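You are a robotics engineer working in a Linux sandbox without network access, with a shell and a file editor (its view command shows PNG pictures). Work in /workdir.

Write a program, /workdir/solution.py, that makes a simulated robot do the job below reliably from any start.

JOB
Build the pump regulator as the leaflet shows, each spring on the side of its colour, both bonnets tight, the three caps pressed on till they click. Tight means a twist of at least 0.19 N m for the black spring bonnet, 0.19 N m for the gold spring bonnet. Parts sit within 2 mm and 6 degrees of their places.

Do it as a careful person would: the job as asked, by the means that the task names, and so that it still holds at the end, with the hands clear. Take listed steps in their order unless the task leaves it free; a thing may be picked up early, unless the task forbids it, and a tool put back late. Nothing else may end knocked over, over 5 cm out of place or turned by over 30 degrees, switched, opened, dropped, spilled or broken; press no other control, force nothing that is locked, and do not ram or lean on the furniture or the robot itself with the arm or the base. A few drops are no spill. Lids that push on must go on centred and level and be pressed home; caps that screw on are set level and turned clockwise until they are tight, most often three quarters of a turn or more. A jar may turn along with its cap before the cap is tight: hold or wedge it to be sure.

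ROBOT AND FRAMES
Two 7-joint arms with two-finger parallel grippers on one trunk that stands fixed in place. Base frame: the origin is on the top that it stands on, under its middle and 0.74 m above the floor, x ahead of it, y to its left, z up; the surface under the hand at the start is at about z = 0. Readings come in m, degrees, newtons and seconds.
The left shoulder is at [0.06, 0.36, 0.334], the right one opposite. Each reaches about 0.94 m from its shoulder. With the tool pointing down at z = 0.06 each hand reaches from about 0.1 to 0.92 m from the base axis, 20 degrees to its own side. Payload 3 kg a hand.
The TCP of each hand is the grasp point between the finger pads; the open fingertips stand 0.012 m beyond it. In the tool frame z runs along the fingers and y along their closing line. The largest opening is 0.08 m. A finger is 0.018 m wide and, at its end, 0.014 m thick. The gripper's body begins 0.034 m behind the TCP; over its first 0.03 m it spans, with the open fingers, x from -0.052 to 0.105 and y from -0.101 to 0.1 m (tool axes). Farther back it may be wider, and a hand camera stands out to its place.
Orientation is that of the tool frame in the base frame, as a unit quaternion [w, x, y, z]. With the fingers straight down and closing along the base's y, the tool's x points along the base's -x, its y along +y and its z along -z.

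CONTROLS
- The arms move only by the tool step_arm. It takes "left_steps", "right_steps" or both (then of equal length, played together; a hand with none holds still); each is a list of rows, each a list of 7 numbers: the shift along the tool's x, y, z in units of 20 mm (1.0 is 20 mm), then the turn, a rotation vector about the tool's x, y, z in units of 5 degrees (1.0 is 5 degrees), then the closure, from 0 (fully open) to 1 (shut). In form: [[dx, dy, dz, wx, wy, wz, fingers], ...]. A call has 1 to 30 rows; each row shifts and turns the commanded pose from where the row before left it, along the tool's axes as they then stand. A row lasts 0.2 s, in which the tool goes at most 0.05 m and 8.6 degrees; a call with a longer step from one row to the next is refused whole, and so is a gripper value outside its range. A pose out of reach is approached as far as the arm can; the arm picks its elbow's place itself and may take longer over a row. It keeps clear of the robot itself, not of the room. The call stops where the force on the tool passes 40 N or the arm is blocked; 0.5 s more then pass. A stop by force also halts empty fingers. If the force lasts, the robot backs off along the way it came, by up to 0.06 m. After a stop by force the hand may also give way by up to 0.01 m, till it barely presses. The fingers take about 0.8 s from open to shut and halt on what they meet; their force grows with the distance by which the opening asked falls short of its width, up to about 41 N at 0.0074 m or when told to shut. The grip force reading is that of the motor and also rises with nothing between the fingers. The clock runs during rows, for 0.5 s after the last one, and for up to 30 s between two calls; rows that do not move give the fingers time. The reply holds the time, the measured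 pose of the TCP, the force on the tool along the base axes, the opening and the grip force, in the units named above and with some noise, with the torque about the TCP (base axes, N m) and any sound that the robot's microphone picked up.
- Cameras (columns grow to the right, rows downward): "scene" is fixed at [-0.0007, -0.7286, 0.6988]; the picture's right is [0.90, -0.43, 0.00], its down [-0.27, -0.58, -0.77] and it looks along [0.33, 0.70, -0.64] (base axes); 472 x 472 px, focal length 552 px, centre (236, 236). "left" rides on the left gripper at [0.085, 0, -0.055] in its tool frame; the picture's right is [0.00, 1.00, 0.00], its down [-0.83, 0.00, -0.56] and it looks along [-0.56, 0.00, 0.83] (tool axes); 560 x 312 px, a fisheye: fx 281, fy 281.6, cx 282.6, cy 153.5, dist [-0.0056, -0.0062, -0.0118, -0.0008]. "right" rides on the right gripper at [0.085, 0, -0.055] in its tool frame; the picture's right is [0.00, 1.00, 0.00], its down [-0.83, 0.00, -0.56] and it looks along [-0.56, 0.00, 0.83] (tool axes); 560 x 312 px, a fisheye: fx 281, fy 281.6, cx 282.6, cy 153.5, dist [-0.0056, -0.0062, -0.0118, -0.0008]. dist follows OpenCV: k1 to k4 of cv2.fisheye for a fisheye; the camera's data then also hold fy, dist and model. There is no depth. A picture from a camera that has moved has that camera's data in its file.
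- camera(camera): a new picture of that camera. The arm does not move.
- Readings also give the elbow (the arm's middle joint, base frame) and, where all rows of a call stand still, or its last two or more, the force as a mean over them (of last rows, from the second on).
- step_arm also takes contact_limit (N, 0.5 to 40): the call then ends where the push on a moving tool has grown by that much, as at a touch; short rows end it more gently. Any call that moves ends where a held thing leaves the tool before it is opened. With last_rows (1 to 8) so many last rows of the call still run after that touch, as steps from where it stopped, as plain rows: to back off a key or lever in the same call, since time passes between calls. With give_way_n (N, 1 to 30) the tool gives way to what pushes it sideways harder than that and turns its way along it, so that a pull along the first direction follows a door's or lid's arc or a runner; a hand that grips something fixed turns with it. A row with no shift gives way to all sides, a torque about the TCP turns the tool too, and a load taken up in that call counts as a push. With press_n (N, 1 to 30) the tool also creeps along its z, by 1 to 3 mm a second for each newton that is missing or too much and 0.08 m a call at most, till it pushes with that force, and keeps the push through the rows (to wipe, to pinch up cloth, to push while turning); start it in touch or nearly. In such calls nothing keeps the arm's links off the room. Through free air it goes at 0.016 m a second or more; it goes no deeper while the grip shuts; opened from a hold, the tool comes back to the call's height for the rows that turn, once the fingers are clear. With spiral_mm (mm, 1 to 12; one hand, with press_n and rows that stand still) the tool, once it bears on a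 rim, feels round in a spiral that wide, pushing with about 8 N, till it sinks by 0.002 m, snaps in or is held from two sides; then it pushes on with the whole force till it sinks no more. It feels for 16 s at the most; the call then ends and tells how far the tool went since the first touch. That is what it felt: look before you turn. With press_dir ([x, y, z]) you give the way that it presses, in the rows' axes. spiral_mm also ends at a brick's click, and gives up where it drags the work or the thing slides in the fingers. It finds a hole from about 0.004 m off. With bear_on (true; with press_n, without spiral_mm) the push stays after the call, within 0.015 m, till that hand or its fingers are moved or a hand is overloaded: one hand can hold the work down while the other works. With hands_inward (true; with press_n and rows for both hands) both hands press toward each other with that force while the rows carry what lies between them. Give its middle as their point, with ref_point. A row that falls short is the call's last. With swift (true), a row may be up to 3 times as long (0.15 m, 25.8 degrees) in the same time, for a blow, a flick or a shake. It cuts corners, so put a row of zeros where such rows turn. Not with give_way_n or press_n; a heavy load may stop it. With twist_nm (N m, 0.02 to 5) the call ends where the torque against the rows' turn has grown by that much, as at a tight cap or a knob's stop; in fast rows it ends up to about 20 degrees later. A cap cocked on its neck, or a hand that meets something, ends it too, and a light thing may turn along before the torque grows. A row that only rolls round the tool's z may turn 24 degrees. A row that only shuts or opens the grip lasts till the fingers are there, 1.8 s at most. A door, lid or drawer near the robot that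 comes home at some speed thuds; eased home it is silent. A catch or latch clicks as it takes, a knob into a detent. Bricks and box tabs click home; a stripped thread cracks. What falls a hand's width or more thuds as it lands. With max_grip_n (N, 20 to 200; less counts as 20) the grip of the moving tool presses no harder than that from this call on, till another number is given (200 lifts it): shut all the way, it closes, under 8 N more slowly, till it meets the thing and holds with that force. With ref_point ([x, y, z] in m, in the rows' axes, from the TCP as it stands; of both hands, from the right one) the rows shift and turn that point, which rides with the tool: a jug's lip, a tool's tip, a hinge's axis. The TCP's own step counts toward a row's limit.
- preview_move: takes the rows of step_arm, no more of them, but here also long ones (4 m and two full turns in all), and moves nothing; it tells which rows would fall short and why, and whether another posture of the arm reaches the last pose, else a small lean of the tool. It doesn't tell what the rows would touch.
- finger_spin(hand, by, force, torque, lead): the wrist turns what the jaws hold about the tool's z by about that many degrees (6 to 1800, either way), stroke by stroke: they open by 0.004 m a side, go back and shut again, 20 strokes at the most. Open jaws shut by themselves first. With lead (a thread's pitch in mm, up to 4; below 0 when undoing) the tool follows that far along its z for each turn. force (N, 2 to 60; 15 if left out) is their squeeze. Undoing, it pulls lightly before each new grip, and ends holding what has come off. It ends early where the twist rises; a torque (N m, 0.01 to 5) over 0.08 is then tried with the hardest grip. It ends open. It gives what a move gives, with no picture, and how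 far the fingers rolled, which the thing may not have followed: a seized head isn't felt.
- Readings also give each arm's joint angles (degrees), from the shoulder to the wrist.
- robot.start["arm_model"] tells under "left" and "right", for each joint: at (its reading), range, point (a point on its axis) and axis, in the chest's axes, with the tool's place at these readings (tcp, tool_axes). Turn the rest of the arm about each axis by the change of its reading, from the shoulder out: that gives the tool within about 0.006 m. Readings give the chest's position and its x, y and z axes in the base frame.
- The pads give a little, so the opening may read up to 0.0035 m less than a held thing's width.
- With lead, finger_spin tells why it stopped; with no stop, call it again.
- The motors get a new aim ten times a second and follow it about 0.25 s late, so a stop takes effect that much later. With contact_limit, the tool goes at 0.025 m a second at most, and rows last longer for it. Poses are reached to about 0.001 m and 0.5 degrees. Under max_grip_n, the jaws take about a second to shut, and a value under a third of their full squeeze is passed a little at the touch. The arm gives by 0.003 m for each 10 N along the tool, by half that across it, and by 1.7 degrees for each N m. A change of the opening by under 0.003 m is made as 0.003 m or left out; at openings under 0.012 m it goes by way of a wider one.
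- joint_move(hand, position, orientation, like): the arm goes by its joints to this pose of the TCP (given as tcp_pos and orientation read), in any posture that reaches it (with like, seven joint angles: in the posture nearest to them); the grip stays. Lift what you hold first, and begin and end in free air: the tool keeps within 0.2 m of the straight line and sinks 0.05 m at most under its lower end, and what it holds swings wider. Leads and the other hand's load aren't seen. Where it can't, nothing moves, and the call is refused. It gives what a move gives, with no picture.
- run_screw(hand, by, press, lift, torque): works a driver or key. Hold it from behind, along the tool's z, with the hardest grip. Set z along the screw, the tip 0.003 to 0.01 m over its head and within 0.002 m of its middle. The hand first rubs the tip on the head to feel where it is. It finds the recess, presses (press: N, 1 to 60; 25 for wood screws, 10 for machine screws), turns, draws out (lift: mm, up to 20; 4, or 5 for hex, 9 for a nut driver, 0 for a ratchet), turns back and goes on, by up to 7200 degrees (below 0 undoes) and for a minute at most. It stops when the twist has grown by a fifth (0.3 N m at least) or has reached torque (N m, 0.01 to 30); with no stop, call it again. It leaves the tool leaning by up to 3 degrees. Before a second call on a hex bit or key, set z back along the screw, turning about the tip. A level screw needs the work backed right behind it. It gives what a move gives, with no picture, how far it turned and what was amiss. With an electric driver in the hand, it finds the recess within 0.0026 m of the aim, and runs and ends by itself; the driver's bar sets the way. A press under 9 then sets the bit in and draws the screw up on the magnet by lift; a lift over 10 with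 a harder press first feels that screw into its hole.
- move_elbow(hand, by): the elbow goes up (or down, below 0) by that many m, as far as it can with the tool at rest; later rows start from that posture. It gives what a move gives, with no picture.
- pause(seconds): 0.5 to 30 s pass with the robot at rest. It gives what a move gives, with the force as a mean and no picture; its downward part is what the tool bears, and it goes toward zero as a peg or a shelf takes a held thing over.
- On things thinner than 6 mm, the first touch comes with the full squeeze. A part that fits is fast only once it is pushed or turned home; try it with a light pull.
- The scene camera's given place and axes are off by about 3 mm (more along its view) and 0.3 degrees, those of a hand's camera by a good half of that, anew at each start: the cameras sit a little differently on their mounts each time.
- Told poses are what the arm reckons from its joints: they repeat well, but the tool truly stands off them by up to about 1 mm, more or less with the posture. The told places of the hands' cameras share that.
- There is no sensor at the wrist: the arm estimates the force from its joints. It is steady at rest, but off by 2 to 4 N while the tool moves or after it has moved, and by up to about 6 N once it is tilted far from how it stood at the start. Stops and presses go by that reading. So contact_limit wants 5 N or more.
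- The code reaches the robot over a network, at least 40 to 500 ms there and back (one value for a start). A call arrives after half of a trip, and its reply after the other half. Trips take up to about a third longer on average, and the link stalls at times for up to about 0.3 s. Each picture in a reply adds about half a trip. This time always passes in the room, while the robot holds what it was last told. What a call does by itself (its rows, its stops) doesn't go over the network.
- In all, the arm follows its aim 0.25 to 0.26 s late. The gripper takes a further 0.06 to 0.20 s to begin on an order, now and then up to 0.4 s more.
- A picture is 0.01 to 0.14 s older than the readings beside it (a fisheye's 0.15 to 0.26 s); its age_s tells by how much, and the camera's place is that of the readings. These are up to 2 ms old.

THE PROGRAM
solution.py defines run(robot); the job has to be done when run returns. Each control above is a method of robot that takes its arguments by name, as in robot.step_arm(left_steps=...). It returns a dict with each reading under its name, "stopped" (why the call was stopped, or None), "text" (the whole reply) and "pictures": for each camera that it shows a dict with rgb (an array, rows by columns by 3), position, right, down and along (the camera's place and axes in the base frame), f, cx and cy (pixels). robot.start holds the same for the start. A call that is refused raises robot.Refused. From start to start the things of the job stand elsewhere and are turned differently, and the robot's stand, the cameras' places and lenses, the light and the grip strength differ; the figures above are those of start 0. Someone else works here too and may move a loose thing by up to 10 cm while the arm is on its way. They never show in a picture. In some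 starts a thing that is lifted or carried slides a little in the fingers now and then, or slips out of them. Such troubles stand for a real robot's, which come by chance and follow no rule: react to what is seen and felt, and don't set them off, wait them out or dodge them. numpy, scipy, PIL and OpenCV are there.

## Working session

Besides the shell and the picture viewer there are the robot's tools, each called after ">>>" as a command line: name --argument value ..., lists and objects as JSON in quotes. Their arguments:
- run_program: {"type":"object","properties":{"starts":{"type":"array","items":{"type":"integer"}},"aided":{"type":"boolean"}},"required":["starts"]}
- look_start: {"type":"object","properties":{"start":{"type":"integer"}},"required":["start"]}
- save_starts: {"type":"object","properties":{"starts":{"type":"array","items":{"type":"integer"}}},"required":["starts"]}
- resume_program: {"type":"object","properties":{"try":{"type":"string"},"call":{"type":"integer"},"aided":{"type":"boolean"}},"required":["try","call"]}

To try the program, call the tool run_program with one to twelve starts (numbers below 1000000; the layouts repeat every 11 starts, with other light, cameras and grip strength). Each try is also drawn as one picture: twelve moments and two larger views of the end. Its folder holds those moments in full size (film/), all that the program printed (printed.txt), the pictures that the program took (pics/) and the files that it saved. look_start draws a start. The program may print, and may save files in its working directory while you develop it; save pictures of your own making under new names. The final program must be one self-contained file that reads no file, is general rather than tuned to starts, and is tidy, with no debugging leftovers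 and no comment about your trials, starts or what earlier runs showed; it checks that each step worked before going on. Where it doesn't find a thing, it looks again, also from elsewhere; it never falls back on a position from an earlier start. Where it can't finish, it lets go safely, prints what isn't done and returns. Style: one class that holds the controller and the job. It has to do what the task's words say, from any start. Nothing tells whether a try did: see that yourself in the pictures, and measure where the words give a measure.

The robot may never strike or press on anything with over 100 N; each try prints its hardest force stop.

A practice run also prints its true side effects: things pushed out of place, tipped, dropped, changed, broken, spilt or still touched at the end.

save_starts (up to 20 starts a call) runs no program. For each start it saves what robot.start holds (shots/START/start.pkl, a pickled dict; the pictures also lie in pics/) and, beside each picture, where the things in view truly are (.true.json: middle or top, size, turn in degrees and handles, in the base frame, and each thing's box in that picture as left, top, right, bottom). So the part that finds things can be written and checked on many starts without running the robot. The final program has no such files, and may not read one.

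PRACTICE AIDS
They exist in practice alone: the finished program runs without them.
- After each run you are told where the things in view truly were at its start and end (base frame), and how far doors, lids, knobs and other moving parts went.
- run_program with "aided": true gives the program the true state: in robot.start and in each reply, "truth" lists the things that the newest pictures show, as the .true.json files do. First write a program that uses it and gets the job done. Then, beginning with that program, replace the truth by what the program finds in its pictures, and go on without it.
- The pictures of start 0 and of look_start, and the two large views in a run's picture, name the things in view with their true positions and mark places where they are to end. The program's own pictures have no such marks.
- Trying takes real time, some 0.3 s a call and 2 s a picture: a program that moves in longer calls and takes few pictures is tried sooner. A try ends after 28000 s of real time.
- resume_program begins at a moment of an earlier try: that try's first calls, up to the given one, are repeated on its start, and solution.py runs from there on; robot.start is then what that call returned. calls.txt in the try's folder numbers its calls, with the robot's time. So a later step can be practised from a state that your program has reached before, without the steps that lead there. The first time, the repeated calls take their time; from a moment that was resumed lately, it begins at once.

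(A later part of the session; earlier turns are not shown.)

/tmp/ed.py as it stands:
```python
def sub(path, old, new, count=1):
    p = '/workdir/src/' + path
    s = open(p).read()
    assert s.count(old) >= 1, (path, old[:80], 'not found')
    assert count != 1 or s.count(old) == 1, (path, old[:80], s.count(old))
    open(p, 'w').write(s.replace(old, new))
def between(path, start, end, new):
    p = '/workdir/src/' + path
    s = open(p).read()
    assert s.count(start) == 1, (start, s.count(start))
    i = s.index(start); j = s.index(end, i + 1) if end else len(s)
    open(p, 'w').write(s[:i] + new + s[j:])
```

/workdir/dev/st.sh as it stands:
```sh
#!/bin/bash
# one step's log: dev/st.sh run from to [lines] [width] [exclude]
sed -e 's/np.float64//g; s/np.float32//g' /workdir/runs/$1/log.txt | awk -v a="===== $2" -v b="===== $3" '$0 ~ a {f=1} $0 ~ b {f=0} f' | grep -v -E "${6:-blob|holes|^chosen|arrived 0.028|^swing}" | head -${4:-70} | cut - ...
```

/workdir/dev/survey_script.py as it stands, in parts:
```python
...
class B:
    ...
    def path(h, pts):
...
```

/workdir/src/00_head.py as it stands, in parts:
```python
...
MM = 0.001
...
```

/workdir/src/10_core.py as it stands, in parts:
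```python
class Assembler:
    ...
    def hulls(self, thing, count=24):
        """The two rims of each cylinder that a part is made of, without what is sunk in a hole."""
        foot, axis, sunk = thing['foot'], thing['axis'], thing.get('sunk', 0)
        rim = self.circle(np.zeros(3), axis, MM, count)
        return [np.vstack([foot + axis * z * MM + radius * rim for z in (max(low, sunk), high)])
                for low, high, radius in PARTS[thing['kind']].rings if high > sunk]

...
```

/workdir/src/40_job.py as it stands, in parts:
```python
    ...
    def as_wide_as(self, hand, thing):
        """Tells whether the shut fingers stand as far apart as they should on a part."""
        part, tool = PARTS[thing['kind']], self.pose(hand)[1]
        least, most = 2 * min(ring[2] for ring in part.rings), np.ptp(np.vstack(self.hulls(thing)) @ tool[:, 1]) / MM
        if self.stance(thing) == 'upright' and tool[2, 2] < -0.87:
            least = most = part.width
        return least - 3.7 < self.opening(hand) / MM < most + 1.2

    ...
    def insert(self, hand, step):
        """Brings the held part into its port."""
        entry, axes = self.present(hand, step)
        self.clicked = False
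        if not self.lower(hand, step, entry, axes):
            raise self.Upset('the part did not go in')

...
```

```bash
cd /workdir; dev/st.sh 049_start102 "damping jet" "green tamper" 60 200; python3 - <<'EOF'
import sys; sys.path.insert(0, '/tmp')
from ed import *
sub('40_job.py', '''        least, most = 2 * min(ring[2] for ring in part.rings), np.ptp(np.vstack(self.hulls(thing)) @ tool[:, 1]) / MM
''', '''        least = min(part.rings[-1][1], *(2 * ring[2] for ring in part.rings))
        most = np.ptp(np.vstack(self.hulls(thing)) @ tool[:, 1]) / MM
''')
EOF
```

```text
===== damping jet 1123.6
  try 8.2 right [0.1545 0.0212 0.0236] [ 80 -50   0] 0.029
travel right [0.1545 0.0212 0.0836] [ 80. -50.   0.] top 0.118 miss 0.001 None [36.1, 38.9, 42.3, 118.5, -22.1, 86.4, 16.7]
   elbow [59.3, 30.7, 18.2, 119.4, -9.8, 82.4, 5.6] 1130.1
  [pic 79 view_from_above t=1131.2]
   rivals 0.82 [0.82, 0.36]
   confirm damping jet fit 0.96 seen 0.94 edges 0.82 [2.1 1.3 0. ]
         truth damping jet upright [0.1561 0.0196 0.009 ] err [1.1 0.6 0. ] tilt 0 age 13
  [pic 80 pick t=1134.5]
   rivals 0.83 [0.83, 0.34]
   confirm damping jet fit 0.98 seen 0.95 edges 0.83 [-0.1  0.1  0. ]
         truth damping jet upright [0.156  0.0197 0.009 ] err [1.  0.7 0. ] tilt 0 age 14
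   arrived 0.0 [ 0.5 -0.2 -0.6]
   shut [0.157  0.0226 0.0232] F [-0.6 -0.2  3.1] T [0.09, -0.13, 0.02] w 0.0119 43.4 None t 1137.6
  try 1.6 right [ 0.151  -0.0286  0.0159] [210.  23.   0.] 0.0279
   heard thud
LOST damping jet [ 0.1539 -0.0048  0.1239] stopped in row 13 (right hand): the held thing left the tool; the commanded pose is now the measured one
Traceback (most recent call last):
  File "solution.py", line 1911, in run
    try: a.set_down(hand)
         ~~~~~~~~~~^^^^^^
  File "solution.py", line 1559, in set_down
    self.reach(hand, point, axes, 0.035)
    ~~~~~~~~~~^^^^^^^^^^^^^^^^^^^^^^^^^^
  File "solution.py", line 1404, in reach
    arrived = self.travel(hand, above, axes)
  File "solution.py", line 482, in travel
    stop = self.play(hand, self.rows(hand, poses, 0.03 if self.held else 0.045))
  File "solution.py", line 421, in play
    self.note(self.robot.step_arm(**{hand + '_steps': rows[first:first + 30]}, **options))
    ~~~~~~~~~^^^^^^^^^^^^^^^^^^^^^^^^^^^^^^^^^^^^^^^^^^^^^^^^^^^^^^^^^^^^^^^^^^^^^^^^^^^^^
  File "solution.py", line 416, in note
    raise self.Upset('the part has slipped out')
<run_path>.Assembler.Upset: the part has slipped out
```

```bash
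cd /workdir && ls && wc -l src/*.py && cat final.py && cat build.sh && diff -r src src_v4 | head -400
```

```text
__pycache__
build.sh
dev
final.py
pics
runs
shots
solution.py
src
src_v1
src_v2
src_v3
src_v4
start0
    96 src/00_head.py
   666 src/10_core.py
   205 src/20_see.py
   292 src/30_find.py
   584 src/40_job.py
    35 src/99_dev.py
    15 src/exp1.py
     8 src/exp10.py
    59 src/exp11.py
    33 src/exp2.py
    24 src/exp3.py
    22 src/exp4.py
    23 src/exp5.py
    51 src/exp6.py
     8 src/exp7.py
    10 src/exp8.py
    10 src/exp9.py
   162 src/proto.py
  2303 total
"""Builds the final solution.py: the sources without the development log lines."""
import glob, re, sys
text = ''.join(open(f).read() for f in sorted(glob.glob('/workdir/src/[0-8]*.py')))
lines = [l for l in text.split('\n') if not re.match(r'\s*(log|tell|state|keep)\(', l)]
open(sys.argv[1] if len(sys.argv) > 1 else '/workdir/solution.py', 'w').write('\n'.join(lines))
#!/bin/bash
# dev build: numbered sources plus optional experiment file
cd /workdir; cat $(ls src/[0-9]*.py) "$@" > solution.py; python3 -m py_compile solution.py
diff -r src/00_head.py src_v4/00_head.py
78,79d77
< # How far, in m, the pads may stand off the middle of a part that lies in a corner.
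< SKEW_SHIFTS = (0, 0.004, -0.004, 0.007, -0.007, 0.01, -0.01, 0.013, -0.013)
diff -r src/10_core.py src_v4/10_core.py
549c549
<         """Grasps from any side of a fallen part, also by the pads' edges, good only for getting it out of a corner."""
---
>         """Grasps from any side of a fallen part, good only for getting it out of a corner."""
551d550
<         pad = np.array([0.009, 0.012]) + 0.3 * MM * max(ring[2] for ring in PARTS[thing['kind']].rings)
555,563c554,558
<             lowest = max(hull[:, 2].min() + reach, -(points @ axes[2]).min(), middle[2] + reach - 0.012) + 0.002
<             span = 0.004 * np.ceil(np.ptp(hull @ axes[:, 1]) / 0.004)
<             levels = np.arange(lowest, middle[2] + reach - 0.001, 0.003) if span < 0.07 else ()
<             for level, shift in product(levels, SKEW_SHIFTS):
<                 point = middle * [1, 1, 0] + level * UP + shift * self.heading(yaw)
<                 between = np.all(np.abs((middle - point) @ axes)[::2] < pad)
<                 if between and ((hull - point) @ axes[:, 2]).min() > -0.032:
<                     cost = 18 + abs(tilt) / 10 + 400 * (abs(shift) + level - lowest)
<                     options.append((cost, point, (yaw, tilt, 0), span + 0.008))
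---
>             level = max(hull[:, 2].min() + reach, -(points @ axes[2]).min(), middle[2] + reach - 0.012) + 0.002
>             point, span = middle * [1, 1, 0] + level * UP, 0.004 * np.ceil(np.ptp(hull @ axes[:, 1]) / 0.004)
>             if level - reach < middle[2] - 0.002 and span < 0.07 and ((hull - point) @ axes[:, 2]).min() > -0.032:
>                 options += [(18 + abs(tilt) / 10 + 300 * abs(shift), point + shift * self.heading(yaw),
>                              (yaw, tilt, 0), span + 0.01) for shift in (0, 0.004, -0.004)]
diff -r src/30_find.py src_v4/30_find.py
200,209d199
<     def best_resting(self, thing, views, images):
<         """A short part as it is, or resting in another way if that clearly meets the edges in the views better."""
<         if thing.get('sunk') or self.length(thing['kind']) > 0.04:
<             return thing
<         spot = self.middle(thing) * [1, 1, 0] + np.vstack(self.hulls(thing))[:, 2].min() * UP
<         rivals = [self.refine(self.refine(rival, views), views, 0.001)
<                   for rival in self.poses_near(thing['kind'], spot, views, images)]
<         log('   rivals', round(thing['edges'], 2), [round(rival['edges'], 2) for rival in rivals])
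<         return max([thing] + rivals, key=lambda pose: pose['edges'] + 0.1 * (pose is thing))
< 
diff -r src/40_job.py src_v4/40_job.py
109c109
<                 seen = self.match(thing, views, self.evidence_for(thing, views), 0.006)
---
>                 seen = self.relocate(thing, views)
120,121c120,122
<     def evidence_for(self, thing, views):
<         return self.colour_evidence(views, PARTS[thing['kind']].colour, self.others(thing))
---
>     def relocate(self, thing, views):
>         images = self.colour_evidence(views, PARTS[thing['kind']].colour, self.others(thing))
>         return self.match(thing, views, images, 0.006)
179,180c180
<         images = self.evidence_for(thing, views)
<         seen = thing if thing.get('sunk') else self.match(thing, views, images, 0.006)
---
>         seen = thing if thing.get('sunk') else self.relocate(thing, views)
182d181
<         seen = self.best_resting(seen, views, images)
221c220
<             if np.linalg.norm(self.middle(thing) - middle) > 0.003 or abs(turn) > 4 or thing['axis'] @ axis < 0.99:
---
>             if np.linalg.norm(self.middle(thing) - middle) > 0.003 or abs(turn) > 4 or thing['axis'] @ axis < 0:
245,246c244
<         least = min(part.rings[-1][1], *(2 * ring[2] for ring in part.rings))
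<         most = np.ptp(np.vstack(self.hulls(thing)) @ tool[:, 1]) / MM
---
>         least, most = 2 * min(ring[2] for ring in part.rings), np.ptp(np.vstack(self.hulls(thing)) @ tool[:, 1]) / MM
430c428
<             if self.pose(hand)[0][2] < inside and (step.fitting != 'snapped' or self.press_home(hand, step)):
---
>             if self.pose(hand)[0][2] < inside:
444,450c442,446
<         """Presses a cap till it clicks; if it sits on its seat but the pads slide on it, with the shut fingertips."""
<         cap, (at, tool) = self.started(step), self.pose(hand)
<         seated = np.linalg.norm(self.carried(at, tool)['foot'] - cap['foot']) < 0.003
<         log('   seated', np.round((self.carried(at, tool)['foot'] - cap['foot']) * 1000, 1))
<         if self.press(hand, GRIP_PUSHES) or not seated:
<             return self.clicked
<         top, axes = cap['foot'] + (self.length(step.kind) + self.tip_reach(0)) * UP, self.frame(self.angles(tool)[0])
---
>         """Presses a cap till it clicks: in the grip, then with the shut fingertips, since the pads may slide on it."""
>         if self.press(hand, GRIP_PUSHES):
>             return True
>         cap, axes = self.started(step), self.frame(self.angles(self.pose(hand)[1])[0])
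>         top = cap['foot'] + (self.length(step.kind) + self.tip_reach(0)) * UP
458,459d453
<         if not self.clicked:
<             raise self.Upset('the cap has not clicked')
461c455
<         return True
---
>         return self.clicked
514c508
<         """Tightens a part if it is a bonnet, lets go of it and checks that it is in place."""
---
>         """Makes a part fast if it is a bonnet or a cap, lets go of it and checks that it is in place."""
516c510,511
<         if step.fitting == 'screwed' and not self.screw_down(hand, step):
---
>         fasten = {'screwed': self.screw_down, 'snapped': self.press_home}.get(step.fitting)
>         if fasten and not fasten(hand, step):
518c513
<             raise self.Upset('the bonnet is not tight yet')
---
>             raise self.Upset('the part is not fast yet')
Only in src: exp10.py
Only in src: exp11.py
```

```bash
cd /workdir && cat src/00_head.py && sed -n 1,330p src/10_core.py
```

```text
"""Builds the pump regulator with a two-armed robot."""
from collections import namedtuple
from itertools import product

import cv2
import numpy as np
from scipy.spatial.transform import Rotation

MM = 0.001
UP = np.array([0.0, 0.0, 1.0])
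ORIGIN = dict(centre=np.zeros(3), yaw=0.0)
SIDE = {'left': 1, 'right': -1}

# A part is a turned shape; its rings are (from, to, radius) along the axis, in mm from the foot. 'grip' is the height
# of the grasp point over the foot, 'width' what the jaws then hold, 'lies' the slopes in degrees at which it can lie.
Part = namedtuple('Part', 'colour rings grip width lies')
PARTS = {
    'damping jet': Part('brass', [(0, 18, 6.5)], 21, 13, [0]),
    'jet cap': Part('yellow', [(0, 8, 6.5), (8, 11, 12), (11, 23, 9)], 24.5, 18, [39, -15]),
    'pressure spool': Part('grey', [(0, 43, 6), (43, 53, 4)], 46, 12, [0]),
    'flow spool': Part('grey', [(0, 43, 7.5), (43, 53, 4)], 46, 15, [0]),
    'spring seat': Part('brass', [(0, 9, 10.5), (9, 15, 6.3)], 14, 21, [0, -42]),
    'red regulator spring': Part('red', [(0, 36, 10)], 30, 20, [0]),
    'green regulator spring': Part('green', [(0, 36, 10)], 30, 20, [0]),
    'spring guide': Part('grey', [(0, 12, 6.3), (12, 21, 10.5)], 25, 21, [21]),
    'black spring bonnet': Part('grey', [(0, 47, 16.5), (47, 73, 17.5), (73, 84, 6)], 64, 35, [1]),
    'gold spring bonnet': Part('brass', [(0, 47, 18.5), (47, 73, 19.5), (73, 84, 8)], 64, 39, [1]),
    'red tamper cap': Part('red', [(0, 18, 10.5)], 17, 21, [0]),
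    'green tamper cap': Part('green', [(0, 18, 12.5)], 17, 25, [0]),
}

# The leaflet's steps: the part, its port (1 red, 0 middle, -1 green), how it is fitted, and four heights of its foot
# in mm: where it meets what it goes into, where it is surely in, how low the hand may bring it, and where it ends.
Step = namedtuple('Step', 'kind side fitting rim inside low rest')
STEPS = [Step('damping jet', 0, 'sunk', 68, 63.5, 60, 39),
         Step('jet cap', 0, 'snapped', 68, 65, 56, 59),
         Step('pressure spool', 1, 'sunk', 78, 51, 47, 35),
         Step('flow spool', -1, 'sunk', 78, 51, 47, 35),
         Step('spring seat', 1, 'laid', 88, 82.5, 75, 78),
         Step('spring seat', -1, 'laid', 88, 82.5, 75, 78),
         Step('red regulator spring', 1, 'laid', 93, 90.2, 84, 87),
         Step('green regulator spring', -1, 'laid', 93, 90.2, 84, 87),
         Step('spring guide', 1, 'laid', 123, 116.5, 108, 111),
         Step('spring guide', -1, 'laid', 123, 116.5, 108, 111),
         Step('black spring bonnet', 1, 'screwed', 132, 81, 70, 67),
         Step('gold spring bonnet', -1, 'screwed', 132, 81, 70, 67),
         Step('red tamper cap', 1, 'snapped', 151, 144.5, 136, 139),
         Step('green tamper cap', -1, 'snapped', 151, 144.5, 136, 139)]
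# How far, in mm, the parts that have to be made fast stand over their places before that.
STANDOFF = {'snapped': 2, 'screwed': 6}
# Where, in mm along the tool's x and y, a part is tried in its opening: with a feeling spiral, or by touch alone.
WIDE_AIMS = [(0, 0), (2, 0), (-2, 0)]
FINE_AIMS = [(0, 0), (-1.3, 0), (1.3, 0), (0, 0), (0, 1.2), (0, -1.2), (-2.6, 0), (2.6, 0),
             (-1.5, 1.2), (-1.5, -1.2), (1.5, 1.2), (1.5, -1.2)]
# The twist, in N m, to which the bonnets are run down; their pitch in mm; the least turn, in degrees, that seats one.
TWIST, PITCH, LEAST_TURN = 0.3, 1.5, 900
# The pushes, in N, that are tried on a cap while it is in the grip, and then with the fingertips on its top.
GRIP_PUSHES, TIP_PUSHES = (16, 23), (23, 30)

# Stations of the left hand (x, y, z, yaw); the right one mirrors them. It looks at the bench from those of SURVEY.
READY, PARKED = (0.44, 0.44, 0.36, 0), (0.15, 0.83, 0.38, 45)
SURVEY = [(0.39, 0.42, 0.27, 0), (0.33, 0.24, 0.21, 70), (0.36, 0.12, 0.27, 0), (0.27, 0.13, 0.21, -90),
          (0.27, 0.13, 0.21, -160), (0.34, 0.12, 0.27, -175), (0.4, 0.42, 0.27, -175), (0.38, 0.4, 0.21, -90)]
# Where each hand looks at the body from: the port, the height and the yaw.
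CLOSE_UPS = [(0, 0.135, -175), (0, 0.135, -90), (1, 0.15, 0), (-1, 0.15, 0)]

# The hand as prisms, in mm in the tool frame: half the width along y, and the outline in x and z.
HAND = [(103, [(-21, -34), (21, -34), (32, -95), (32, -112), (-32, -112), (-32, -95)]),
        (19, [(-28, -43), (-53, -43), (-53, -83), (-28, -83)]),
        (8, [(28, -86), (76, -65), (80, -74), (30, -97)]),
        (18, [(95, -48), (110, -70), (90, -84), (75, -62)]),
        (46, [(-46, -112), (46, -112), (46, -200), (-46, -200)])]
# The tilts of the tool, in degrees, that are weighed for taking a part, and for one that is held.
GRASP_TILTS = (0, 10, -10, 18, -18, 26, -26, 33, -33, 39, -41, -50, -56, -62)
TILTS = np.arange(-80, 80.1, 0.25)
# How the tool may lean toward the foot of a lying part, and roll about that part, in degrees.
SIDE_LEANS, SIDE_ROLLS = (50, 45, 39, 33, 27, 20, 10, 0, -10, -20, -32), (0, 8, -8, 15, -15, 22, -22)
# How far, in m, the pads may stand off the middle of a part that lies in a corner.
SKEW_SHIFTS = (0, 0.004, -0.004, 0.007, -0.007, 0.01, -0.01, 0.013, -0.013)
# The place of a hand's camera in the tool frame.
EYE = np.array([0.085, 0.0, -0.055])

# The part of the bench that is searched, in x and y.
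BENCH = ((-0.04, 0.66), (-0.55, 0.64))
# The height map of the bench: its corner, its cell and its size in cells.
MAP_CORNER, MAP_CELL, MAP_SHAPE = np.array([-0.25, -0.95]), 0.002, (600, 950)
# The margins, in m, by which the room round the hand is rated.
MARGINS = (0.002, 0.004, 0.007, 0.011, 0.016)

# Colours as (red - green, green - blue) over brightness, in a picture balanced on the bench's own colour.
COLOURS = {'grey': (-0.075, -0.245), 'brass': (0.17, 0.34), 'yellow': (0.01, 0.72), 'red': (1.1, -0.13),
           'green': (-0.87, 0.43), 'blue': (-0.32, -0.93)}
# From how strong a tint on a pixel counts as showing a colour; blue is told from grey by its strength.
FAINTEST = {'grey': 0.078, 'brass': 0.19, 'yellow': 0.22, 'red': 0.22, 'green': 0.22}
# Fisheye pictures are redrawn as those of a pinhole camera with this size and focal length.
VIEW_SIZE, VIEW_FOCUS = np.array([800, 400]), 300.0


class Assembler:
    """The controller of both arms and the job."""

    class Failed(Exception):
        """A step could not be done."""

    class Upset(Exception):
        """Something is not as it was thought to be, so the step begins again."""

    def __init__(self, robot):
        self.robot = robot
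        self.now = robot.start
        self.closure = {hand: 0.0 for hand in SIDE}
        self.chain = {hand: self.read_chain(hand) for hand in SIDE}
        self.own = self.height_map(self.own_pieces())
        self.own_maps = [self.swollen(self.own, 2 * margin) for margin in MARGINS]
        self.cameras = {hand: dict(offset=np.zeros(3), turn=np.eye(3)) for hand in SIDE}
        self.bench = None
        self.things = []
        self.carriers = []
        self.body = None
        self.leaflet = None
        self.held = None
        self.active = None
        self.doubts = []
        self.doubted = []
        self.misjudged = []
        self.blocked = []
        self.unfit = []
        self.stale = False
        self.clicked = False
        self.turned = 0.0

    # ---------------------------------------------------------------- geometry

    @staticmethod
    def unit(v):
        return v / np.linalg.norm(v, axis=-1, keepdims=True)

    @staticmethod
    def heading(angle):
        return np.array([np.cos(np.radians(angle)), np.sin(np.radians(angle)), 0.0])

    @staticmethod
    def bearing(v):
        return np.degrees(np.arctan2(v[..., 1], v[..., 0]))

    @staticmethod
    def slope(rise):
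        """The angle over the level of a direction, given by its upward part."""
        return np.degrees(np.arcsin(np.clip(rise, -1, 1)))

    @staticmethod
    def wrap(angle, middle=0.0):
        return (angle - middle + 180) % 360 - 180 + middle

    @staticmethod
    def frame(yaw, tilt=0.0, roll=0.0):
        """Tool axes: leaning by tilt toward the heading yaw, and rolled about that heading."""
        angles = np.stack(np.broadcast_arrays(yaw, roll, 180.0 - np.asarray(tilt)), -1)
        return Rotation.from_euler('ZXY', angles, degrees=True).as_matrix()

    def angles(self, axes):
        yaw, roll, pitch = Rotation.from_matrix(axes).as_euler('ZXY', degrees=True).T
        return yaw, self.wrap(180 - pitch), roll

    def across(self, axis):
        """Two directions at right angles to an axis."""
        u = self.unit(np.cross(axis, UP if abs(axis[2]) < 0.7 else [1.0, 0.0, 0.0]))
        return u, np.cross(axis, u)

    def circle(self, centre, axis, radius, count=24):
        u, v = self.across(axis)
        turn = np.arange(count)[:, None] * 2 * np.pi / count
        return centre + radius * (np.cos(turn) * u + np.sin(turn) * v)

    def hulls(self, thing, count=24):
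        """The two rims of each cylinder that a part is made of, without what is sunk in a hole."""
        foot, axis, sunk = thing['foot'], thing['axis'], thing.get('sunk', 0)
        rim = self.circle(np.zeros(3), axis, MM, count)
        return [np.vstack([foot + axis * z * MM + radius * rim for z in (max(low, sunk), high)])
                for low, high, radius in PARTS[thing['kind']].rings if high > sunk]

    @staticmethod
    def length(kind):
        return PARTS[kind].rings[-1][1] * MM

    @staticmethod
    def balance(kind):
        """The height of a part's centre of mass over its foot."""
        low, high, radius = np.transpose(PARTS[kind].rings)
        return np.average((low + high) / 2, weights=(high - low) * radius ** 2) * MM

    def safe_slant(self, kind):
        """By how many degrees a part may lean when it is let go, and still come to stand."""
        return min(17.5, 0.7 * np.degrees(np.arctan(PARTS[kind].rings[0][2] * MM / self.balance(kind))))

    def middle(self, thing):
        return thing['foot'] + thing['axis'] * self.length(thing['kind']) / 2

    def block(self, place, x, y, z):
        """The corners of a box, given by its spans in mm about a place (centre and yaw)."""
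        ahead, left = self.heading(place['yaw']), self.heading(place['yaw'] + 90)
        return np.array([place['centre'] + (a * ahead + b * left + c * UP) * MM for a in x for b in y for c in z])

    def port(self, side):
        """The foot of the body's red (1), middle (0) or green (-1) bore."""
        return self.body['centre'] + self.heading(self.body['yaw'] + 90) * side * 48 * MM

    # ---------------------------------------------------------------- kinematics

    def read_chain(self, hand):
        model, chest = self.robot.start['arm_model'][hand], np.array(self.robot.start['chest position'])
        return dict(zero=np.radians(model['at']), limits=np.radians(np.add(model['range'], [4, -4])),
                    points=np.array(model['point']) + chest, axes=self.unit(np.array(model['axis'])),
                    tcp=np.array(model['tcp']) + chest,
                    tool=Rotation.from_matrix(np.array(model['tool_axes']).T).as_matrix())

    def shoulder(self, hand):
        return self.chain[hand]['points'][0] * [1, 1, 0]

    def forward(self, hand, joints):
        """For rows of joint angles: the tool's pose and a point and the direction of each joint's axis."""
        chain = self.chain[hand]
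        turn, shift = np.tile(np.eye(3), (len(joints), 1, 1)), np.zeros((len(joints), 3))
        points, axes = [], []
        for j in range(7):
            points.append(turn @ chain['points'][j] + shift)
            axes.append(turn @ chain['axes'][j])
            step = np.outer(joints[:, j] - chain['zero'][j], chain['axes'][j])
            turn = turn @ Rotation.from_rotvec(step).as_matrix()
            shift = points[-1] - turn @ chain['points'][j]
        return turn @ chain['tcp'] + shift, turn @ chain['tool'], np.stack(points, 1), np.stack(axes, 1)

    def inverse(self, hand, places, frames):
        """Elbow-up joint angles for tool poses, and by how many degrees they keep off their limits."""
        limits, side = self.chain[hand]['limits'], SIDE[hand]
        azimuth = self.bearing(places - self.shoulder(hand))
        roll = self.wrap(side * (self.bearing(frames[:, :, 1]) - 90 - azimuth), -45)
        joints = np.tile([0.0, 10, 0, 135, 0, 35, 0], (len(places), 1))
        joints[:, 0], joints[:, 6] = -side * azimuth, roll
        joints = np.radians(joints)
        for _ in range(40):
            tcp, tool, points, axes = self.forward(hand, joints)
            twist = Rotation.from_matrix(frames @ tool.transpose(0, 2, 1)).as_rotvec()
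            error = np.hstack([places - tcp, 0.3 * twist])
            slopes = np.concatenate([np.cross(axes, tcp[:, None] - points), 0.3 * axes], 2)
            gram = slopes.transpose(0, 2, 1) @ slopes + 2e-4 * np.eye(6)
            step = (slopes @ np.linalg.solve(gram, error[..., None]))[..., 0]
            step *= np.minimum(1, 0.3 / (np.abs(step).max(1, keepdims=True) + 1e-9))
            joints = np.clip(joints + step, limits[:, 0] + 0.02, limits[:, 1] - 0.02)
        slack = np.degrees(np.minimum(joints - limits[:, 0], limits[:, 1] - joints).min(1))
        return joints, np.where(np.linalg.norm(error, axis=1) < 0.002, slack, -1.0)

    # ---------------------------------------------------------------- room to move

    @staticmethod
    def cells(points):
        index = np.round((points[..., :2] - MAP_CORNER) / MAP_CELL).astype(np.int32)
        return np.clip(index, 0, np.array(MAP_SHAPE) - 1)

    def at_points(self, heights, points):
        index = self.cells(points)
        return heights[index[..., 0], index[..., 1]]

    def column(self, centre, radius, top):
        return np.vstack([self.circle(centre + z * UP, UP, radius) for z in (0, top)])

    def posts(self):
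        return np.array([np.zeros(3), *(self.shoulder(hand) for hand in SIDE)])

    def own_pieces(self):
        """Convex pieces of the robot's post and of the feet of its arms."""
        pieces = [self.block(ORIGIN, (-120, 73), (-26, 26), (89, 108)), self.column(np.zeros(3), 0.05, 0.05),
                  self.column(np.zeros(3), 0.04, 0.09), self.column(np.array([-0.012, 0, 0]), 0.027, 0.45)]
        for hand in SIDE:
            foot = self.shoulder(hand)
            pieces += [self.block(dict(centre=foot, yaw=0.0), (-160, 0), (-97, 97), (0, 90)),
                       self.column(foot, 0.076, 0.14), self.column(foot, 0.06, 0.3)]
        return pieces

    def fixed_pieces(self):
        """Convex pieces of the carriers and of the regulator's body."""
        pieces = [self.block(carrier, (-75, 75), (-20, 20), (0, 18)) for carrier in self.carriers]
        if self.body:
            pieces += [self.column(bolt, 0.007, 0.018) for bolt in self.block(self.body, (-35, 35), (-101, 101), (0,))]
            pieces += [self.block(self.body, (-45, 45), (-111, 111), (0, 10)),
                       self.block(self.body, (-28, 28), (-78, 78), (0, 68)),
                       self.column(self.port(1), 0.013, 0.078), self.column(self.port(-1), 0.013, 0.078)]
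        return pieces

    def height_map(self, pieces):
        heights = np.zeros(MAP_SHAPE, np.float32)
        for piece in sorted(pieces, key=lambda corners: corners[:, 2].max()):
            outline = cv2.convexHull(np.ascontiguousarray(self.cells(piece)[:, ::-1]))
            cv2.fillConvexPoly(heights, outline, float(piece[:, 2].max()))
        return heights

    def relief(self, skip=None):
        """The height map of all that is known to stand on the bench, but for one part."""
        pieces = self.fixed_pieces()
        for thing in self.things:
            if thing is not skip:
                pieces += self.hulls(thing)
        if self.leaflet:
            pieces += [self.block(self.leaflet, (x, 200), (-213, 213), (0, min(270, (x + 6) * 1.45)))
                       for x in range(-2, 196, 4)]
        return self.height_map(pieces)

    @staticmethod
    def swollen(heights, margin):
        """A height map with all things grown by a margin; the bare bench stays as it is."""
        size = 2 * int(round(margin / MAP_CELL)) + 1
        wide = cv2.dilate(heights, cv2.getStructuringElement(cv2.MORPH_ELLIPSE, (size, size)))
        return np.where(wide > 0, wide + margin, 0)

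    @staticmethod
    def hand_points(opening):
        """Points on the hand's faces, in the tool frame."""
        half = opening / MM / 2
        prisms = [(-width, width, outline, 11) for width, outline in HAND]
        for sign in (1, -1):
            prisms += [(sign * half, sign * (half + 14), [(-9, 12), (9, 12), (9, -9), (-9, -9)], 7),
                       (sign * (half + 12), sign * (half + 27), [(-10, -20), (10, -20), (10, -34), (-10, -34)], 10)]
        points = []
        for left, right, outline, pitch in prisms:
            corners = np.array(outline, float)
            rim = np.vstack([np.linspace(a, b, int(np.linalg.norm(b - a) / pitch) + 1, endpoint=False)
                             for a, b in zip(corners, np.roll(corners, -1, 0))])
            points += [np.insert(rim, 1, y, 1) for y in np.linspace(left, right, int(abs(right - left) / pitch) + 2)]
            points += [np.insert((rim[::2] + corners.mean(0)) / 2, 1, y, 1) for y in (left, right)]
        return np.vstack(points) * MM

    def load_points(self, hand):
        """Points on a hand and on what it holds, in the tool frame."""
        points = self.hand_points(max(self.opening(hand), 0.08 * (1 - self.closure[hand])))
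        return np.vstack([points, *(self.hulls(self.held) if self.held else [])])

    def arm_centres(self, hand, joints):
        """Points along the middle of the wrist and forearm, for rows of joint angles."""
        tcp, tool, points, axes = self.forward(hand, joints)
        elbow, wrist, pin = points[:, 3], points[:, 5], axes[:, 5]
        centres = [tcp - 0.207 * tool[:, :, 2], wrist + 0.06 * pin, wrist - 0.06 * pin]
        return np.stack(centres + [wrist + share * (elbow - wrist) for share in (0.25, 0.5, 0.75)], 1)

    def arm_points(self, hand, joints):
        """Points on the underside of the wrist and forearm, for rows of joint angles."""
        ball = np.vstack([self.circle(-UP * np.sin(dip), UP, np.cos(dip), 14) for dip in (0, 0.5, 0.9, 1.3)])
        return (self.arm_centres(hand, joints)[:, :, None] + 0.062 * ball).reshape(len(joints), -1, 3)

    def strain(self, hand, joints):
        """What it costs that the arm crowds the robot's posts or the other shoulder, or stretches its wrist."""
        links = self.arm_points(hand, joints)
        crowding = (self.at_points(self.own, links) > links[..., 2]).mean(1)
        other = self.block(dict(centre=self.shoulder(hand) * [1, -1, 0], yaw=0.0), (-60, 0, 60), (0,), (270, 334))
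        gap = np.linalg.norm(self.arm_centres(hand, joints)[:, :, None] - other, axis=-1).min((1, 2))
        return 30 * crowding + 100 * np.maximum(0.19 - gap, 0) + np.clip(16 - np.degrees(joints[:, 5]), 0, 30) / 6

    def depth_in(self, heights, points):
        """By how much each set of points has to rise to be clear of a height map."""
        return (self.at_points(heights, points) - points[..., 2]).max(-1)

    def clearance(self, maps, points):
        """The widest of the margins that each set of points keeps."""
        return np.max([np.where(self.depth_in(heights, points) < 0, margin, 0)
                       for margin, heights in zip(MARGINS, maps)], 0)

    def hidden(self, thing, places, frames):
        """For poses of the tool, whether the robot or a fixture hides some of a part from the hand's camera."""
        start = self.middle(thing) * [1, 1, 0] + (thing['foot'][2] + thing.get('sunk', 0) * MM) * UP
        sights = np.linspace(start, places + frames @ EYE, 20, axis=-2)[..., 2:, :]
        return self.depth_in(np.maximum(self.height_map(self.fixed_pieces()), self.own), sights) > 0

    def way_out(self, places, frames):
        """The way out of a grasp: straight up, but aslant where the tool leans far over to get close to the robot."""
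        close = np.linalg.norm((places[..., None, :] - self.posts())[..., :2], axis=-1).min(-1, keepdims=True) < 0.135
        return UP - (close & (frames[..., 2:, 0] > 0.5)) * frames[..., 2] * [1.2, 1.2, 0]

    # ---------------------------------------------------------------- motion

    def pose(self, hand):
        w, x, y, z = self.now[hand + '_orientation']
        return np.array(self.now[hand + '_tcp_pos']), Rotation.from_quat([x, y, z, w]).as_matrix()

    def opening(self, hand):
        return self.now[hand + '_grip_width']

    def force(self, hand):
        return np.array(self.now[hand + '_contact_force'])

    def rows(self, hand, poses, step, turn=8.0):
        """Rows that lead from the present pose through the given ones."""
        place, axes = self.pose(hand)
        rows = []
        for goal, goal_axes in poses:
            spin = Rotation.from_matrix(axes.T @ goal_axes).as_rotvec()
            count = max(1, int(np.ceil(max(np.linalg.norm(goal - place) / step,
                                           np.degrees(np.linalg.norm(spin)) / turn))))
            for k in range(count):
                tool = axes @ Rotation.from_rotvec(spin * k / count).as_matrix()
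                shift = tool.T @ (goal - place) / count / 0.02
                rows.append([*shift.tolist(), *(np.degrees(spin) / count / 5).tolist(), self.closure[hand]])
            place, axes = goal, goal_axes
        return rows

    def still(self, hand, count=1):
        return [[0.0] * 6 + [self.closure[hand]]] * count

    def note(self, reply):
        """Takes in the readings of a call; raises Upset if the held part has left the fingers."""
        self.now = reply
        log('   heard', reply['heard']) if reply.get('heard') else None
        self.clicked |= any(sound in str(reply.get('heard')) for sound in ('snap', 'click'))
        if self.held and self.opening(self.active) < 0.003:
            log('LOST', self.held['kind'], self.pose(self.active)[0], reply['stopped'])
            self.held = None
            self.doubts.append(self.pose(self.active)[0])
            raise self.Upset('the part has slipped out')

    def play(self, hand, rows, **options):
        """Runs rows; returns why they ended early, or None."""
        for first in range(0, len(rows), 30):
            self.note(self.robot.step_arm(**{hand + '_steps': rows[first:first + 30]}, **options))
            reason = self.now['stopped'] or next((key for key in self.now if 'out of reach' in key), None)
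            if reason:
                return reason
        return None
```

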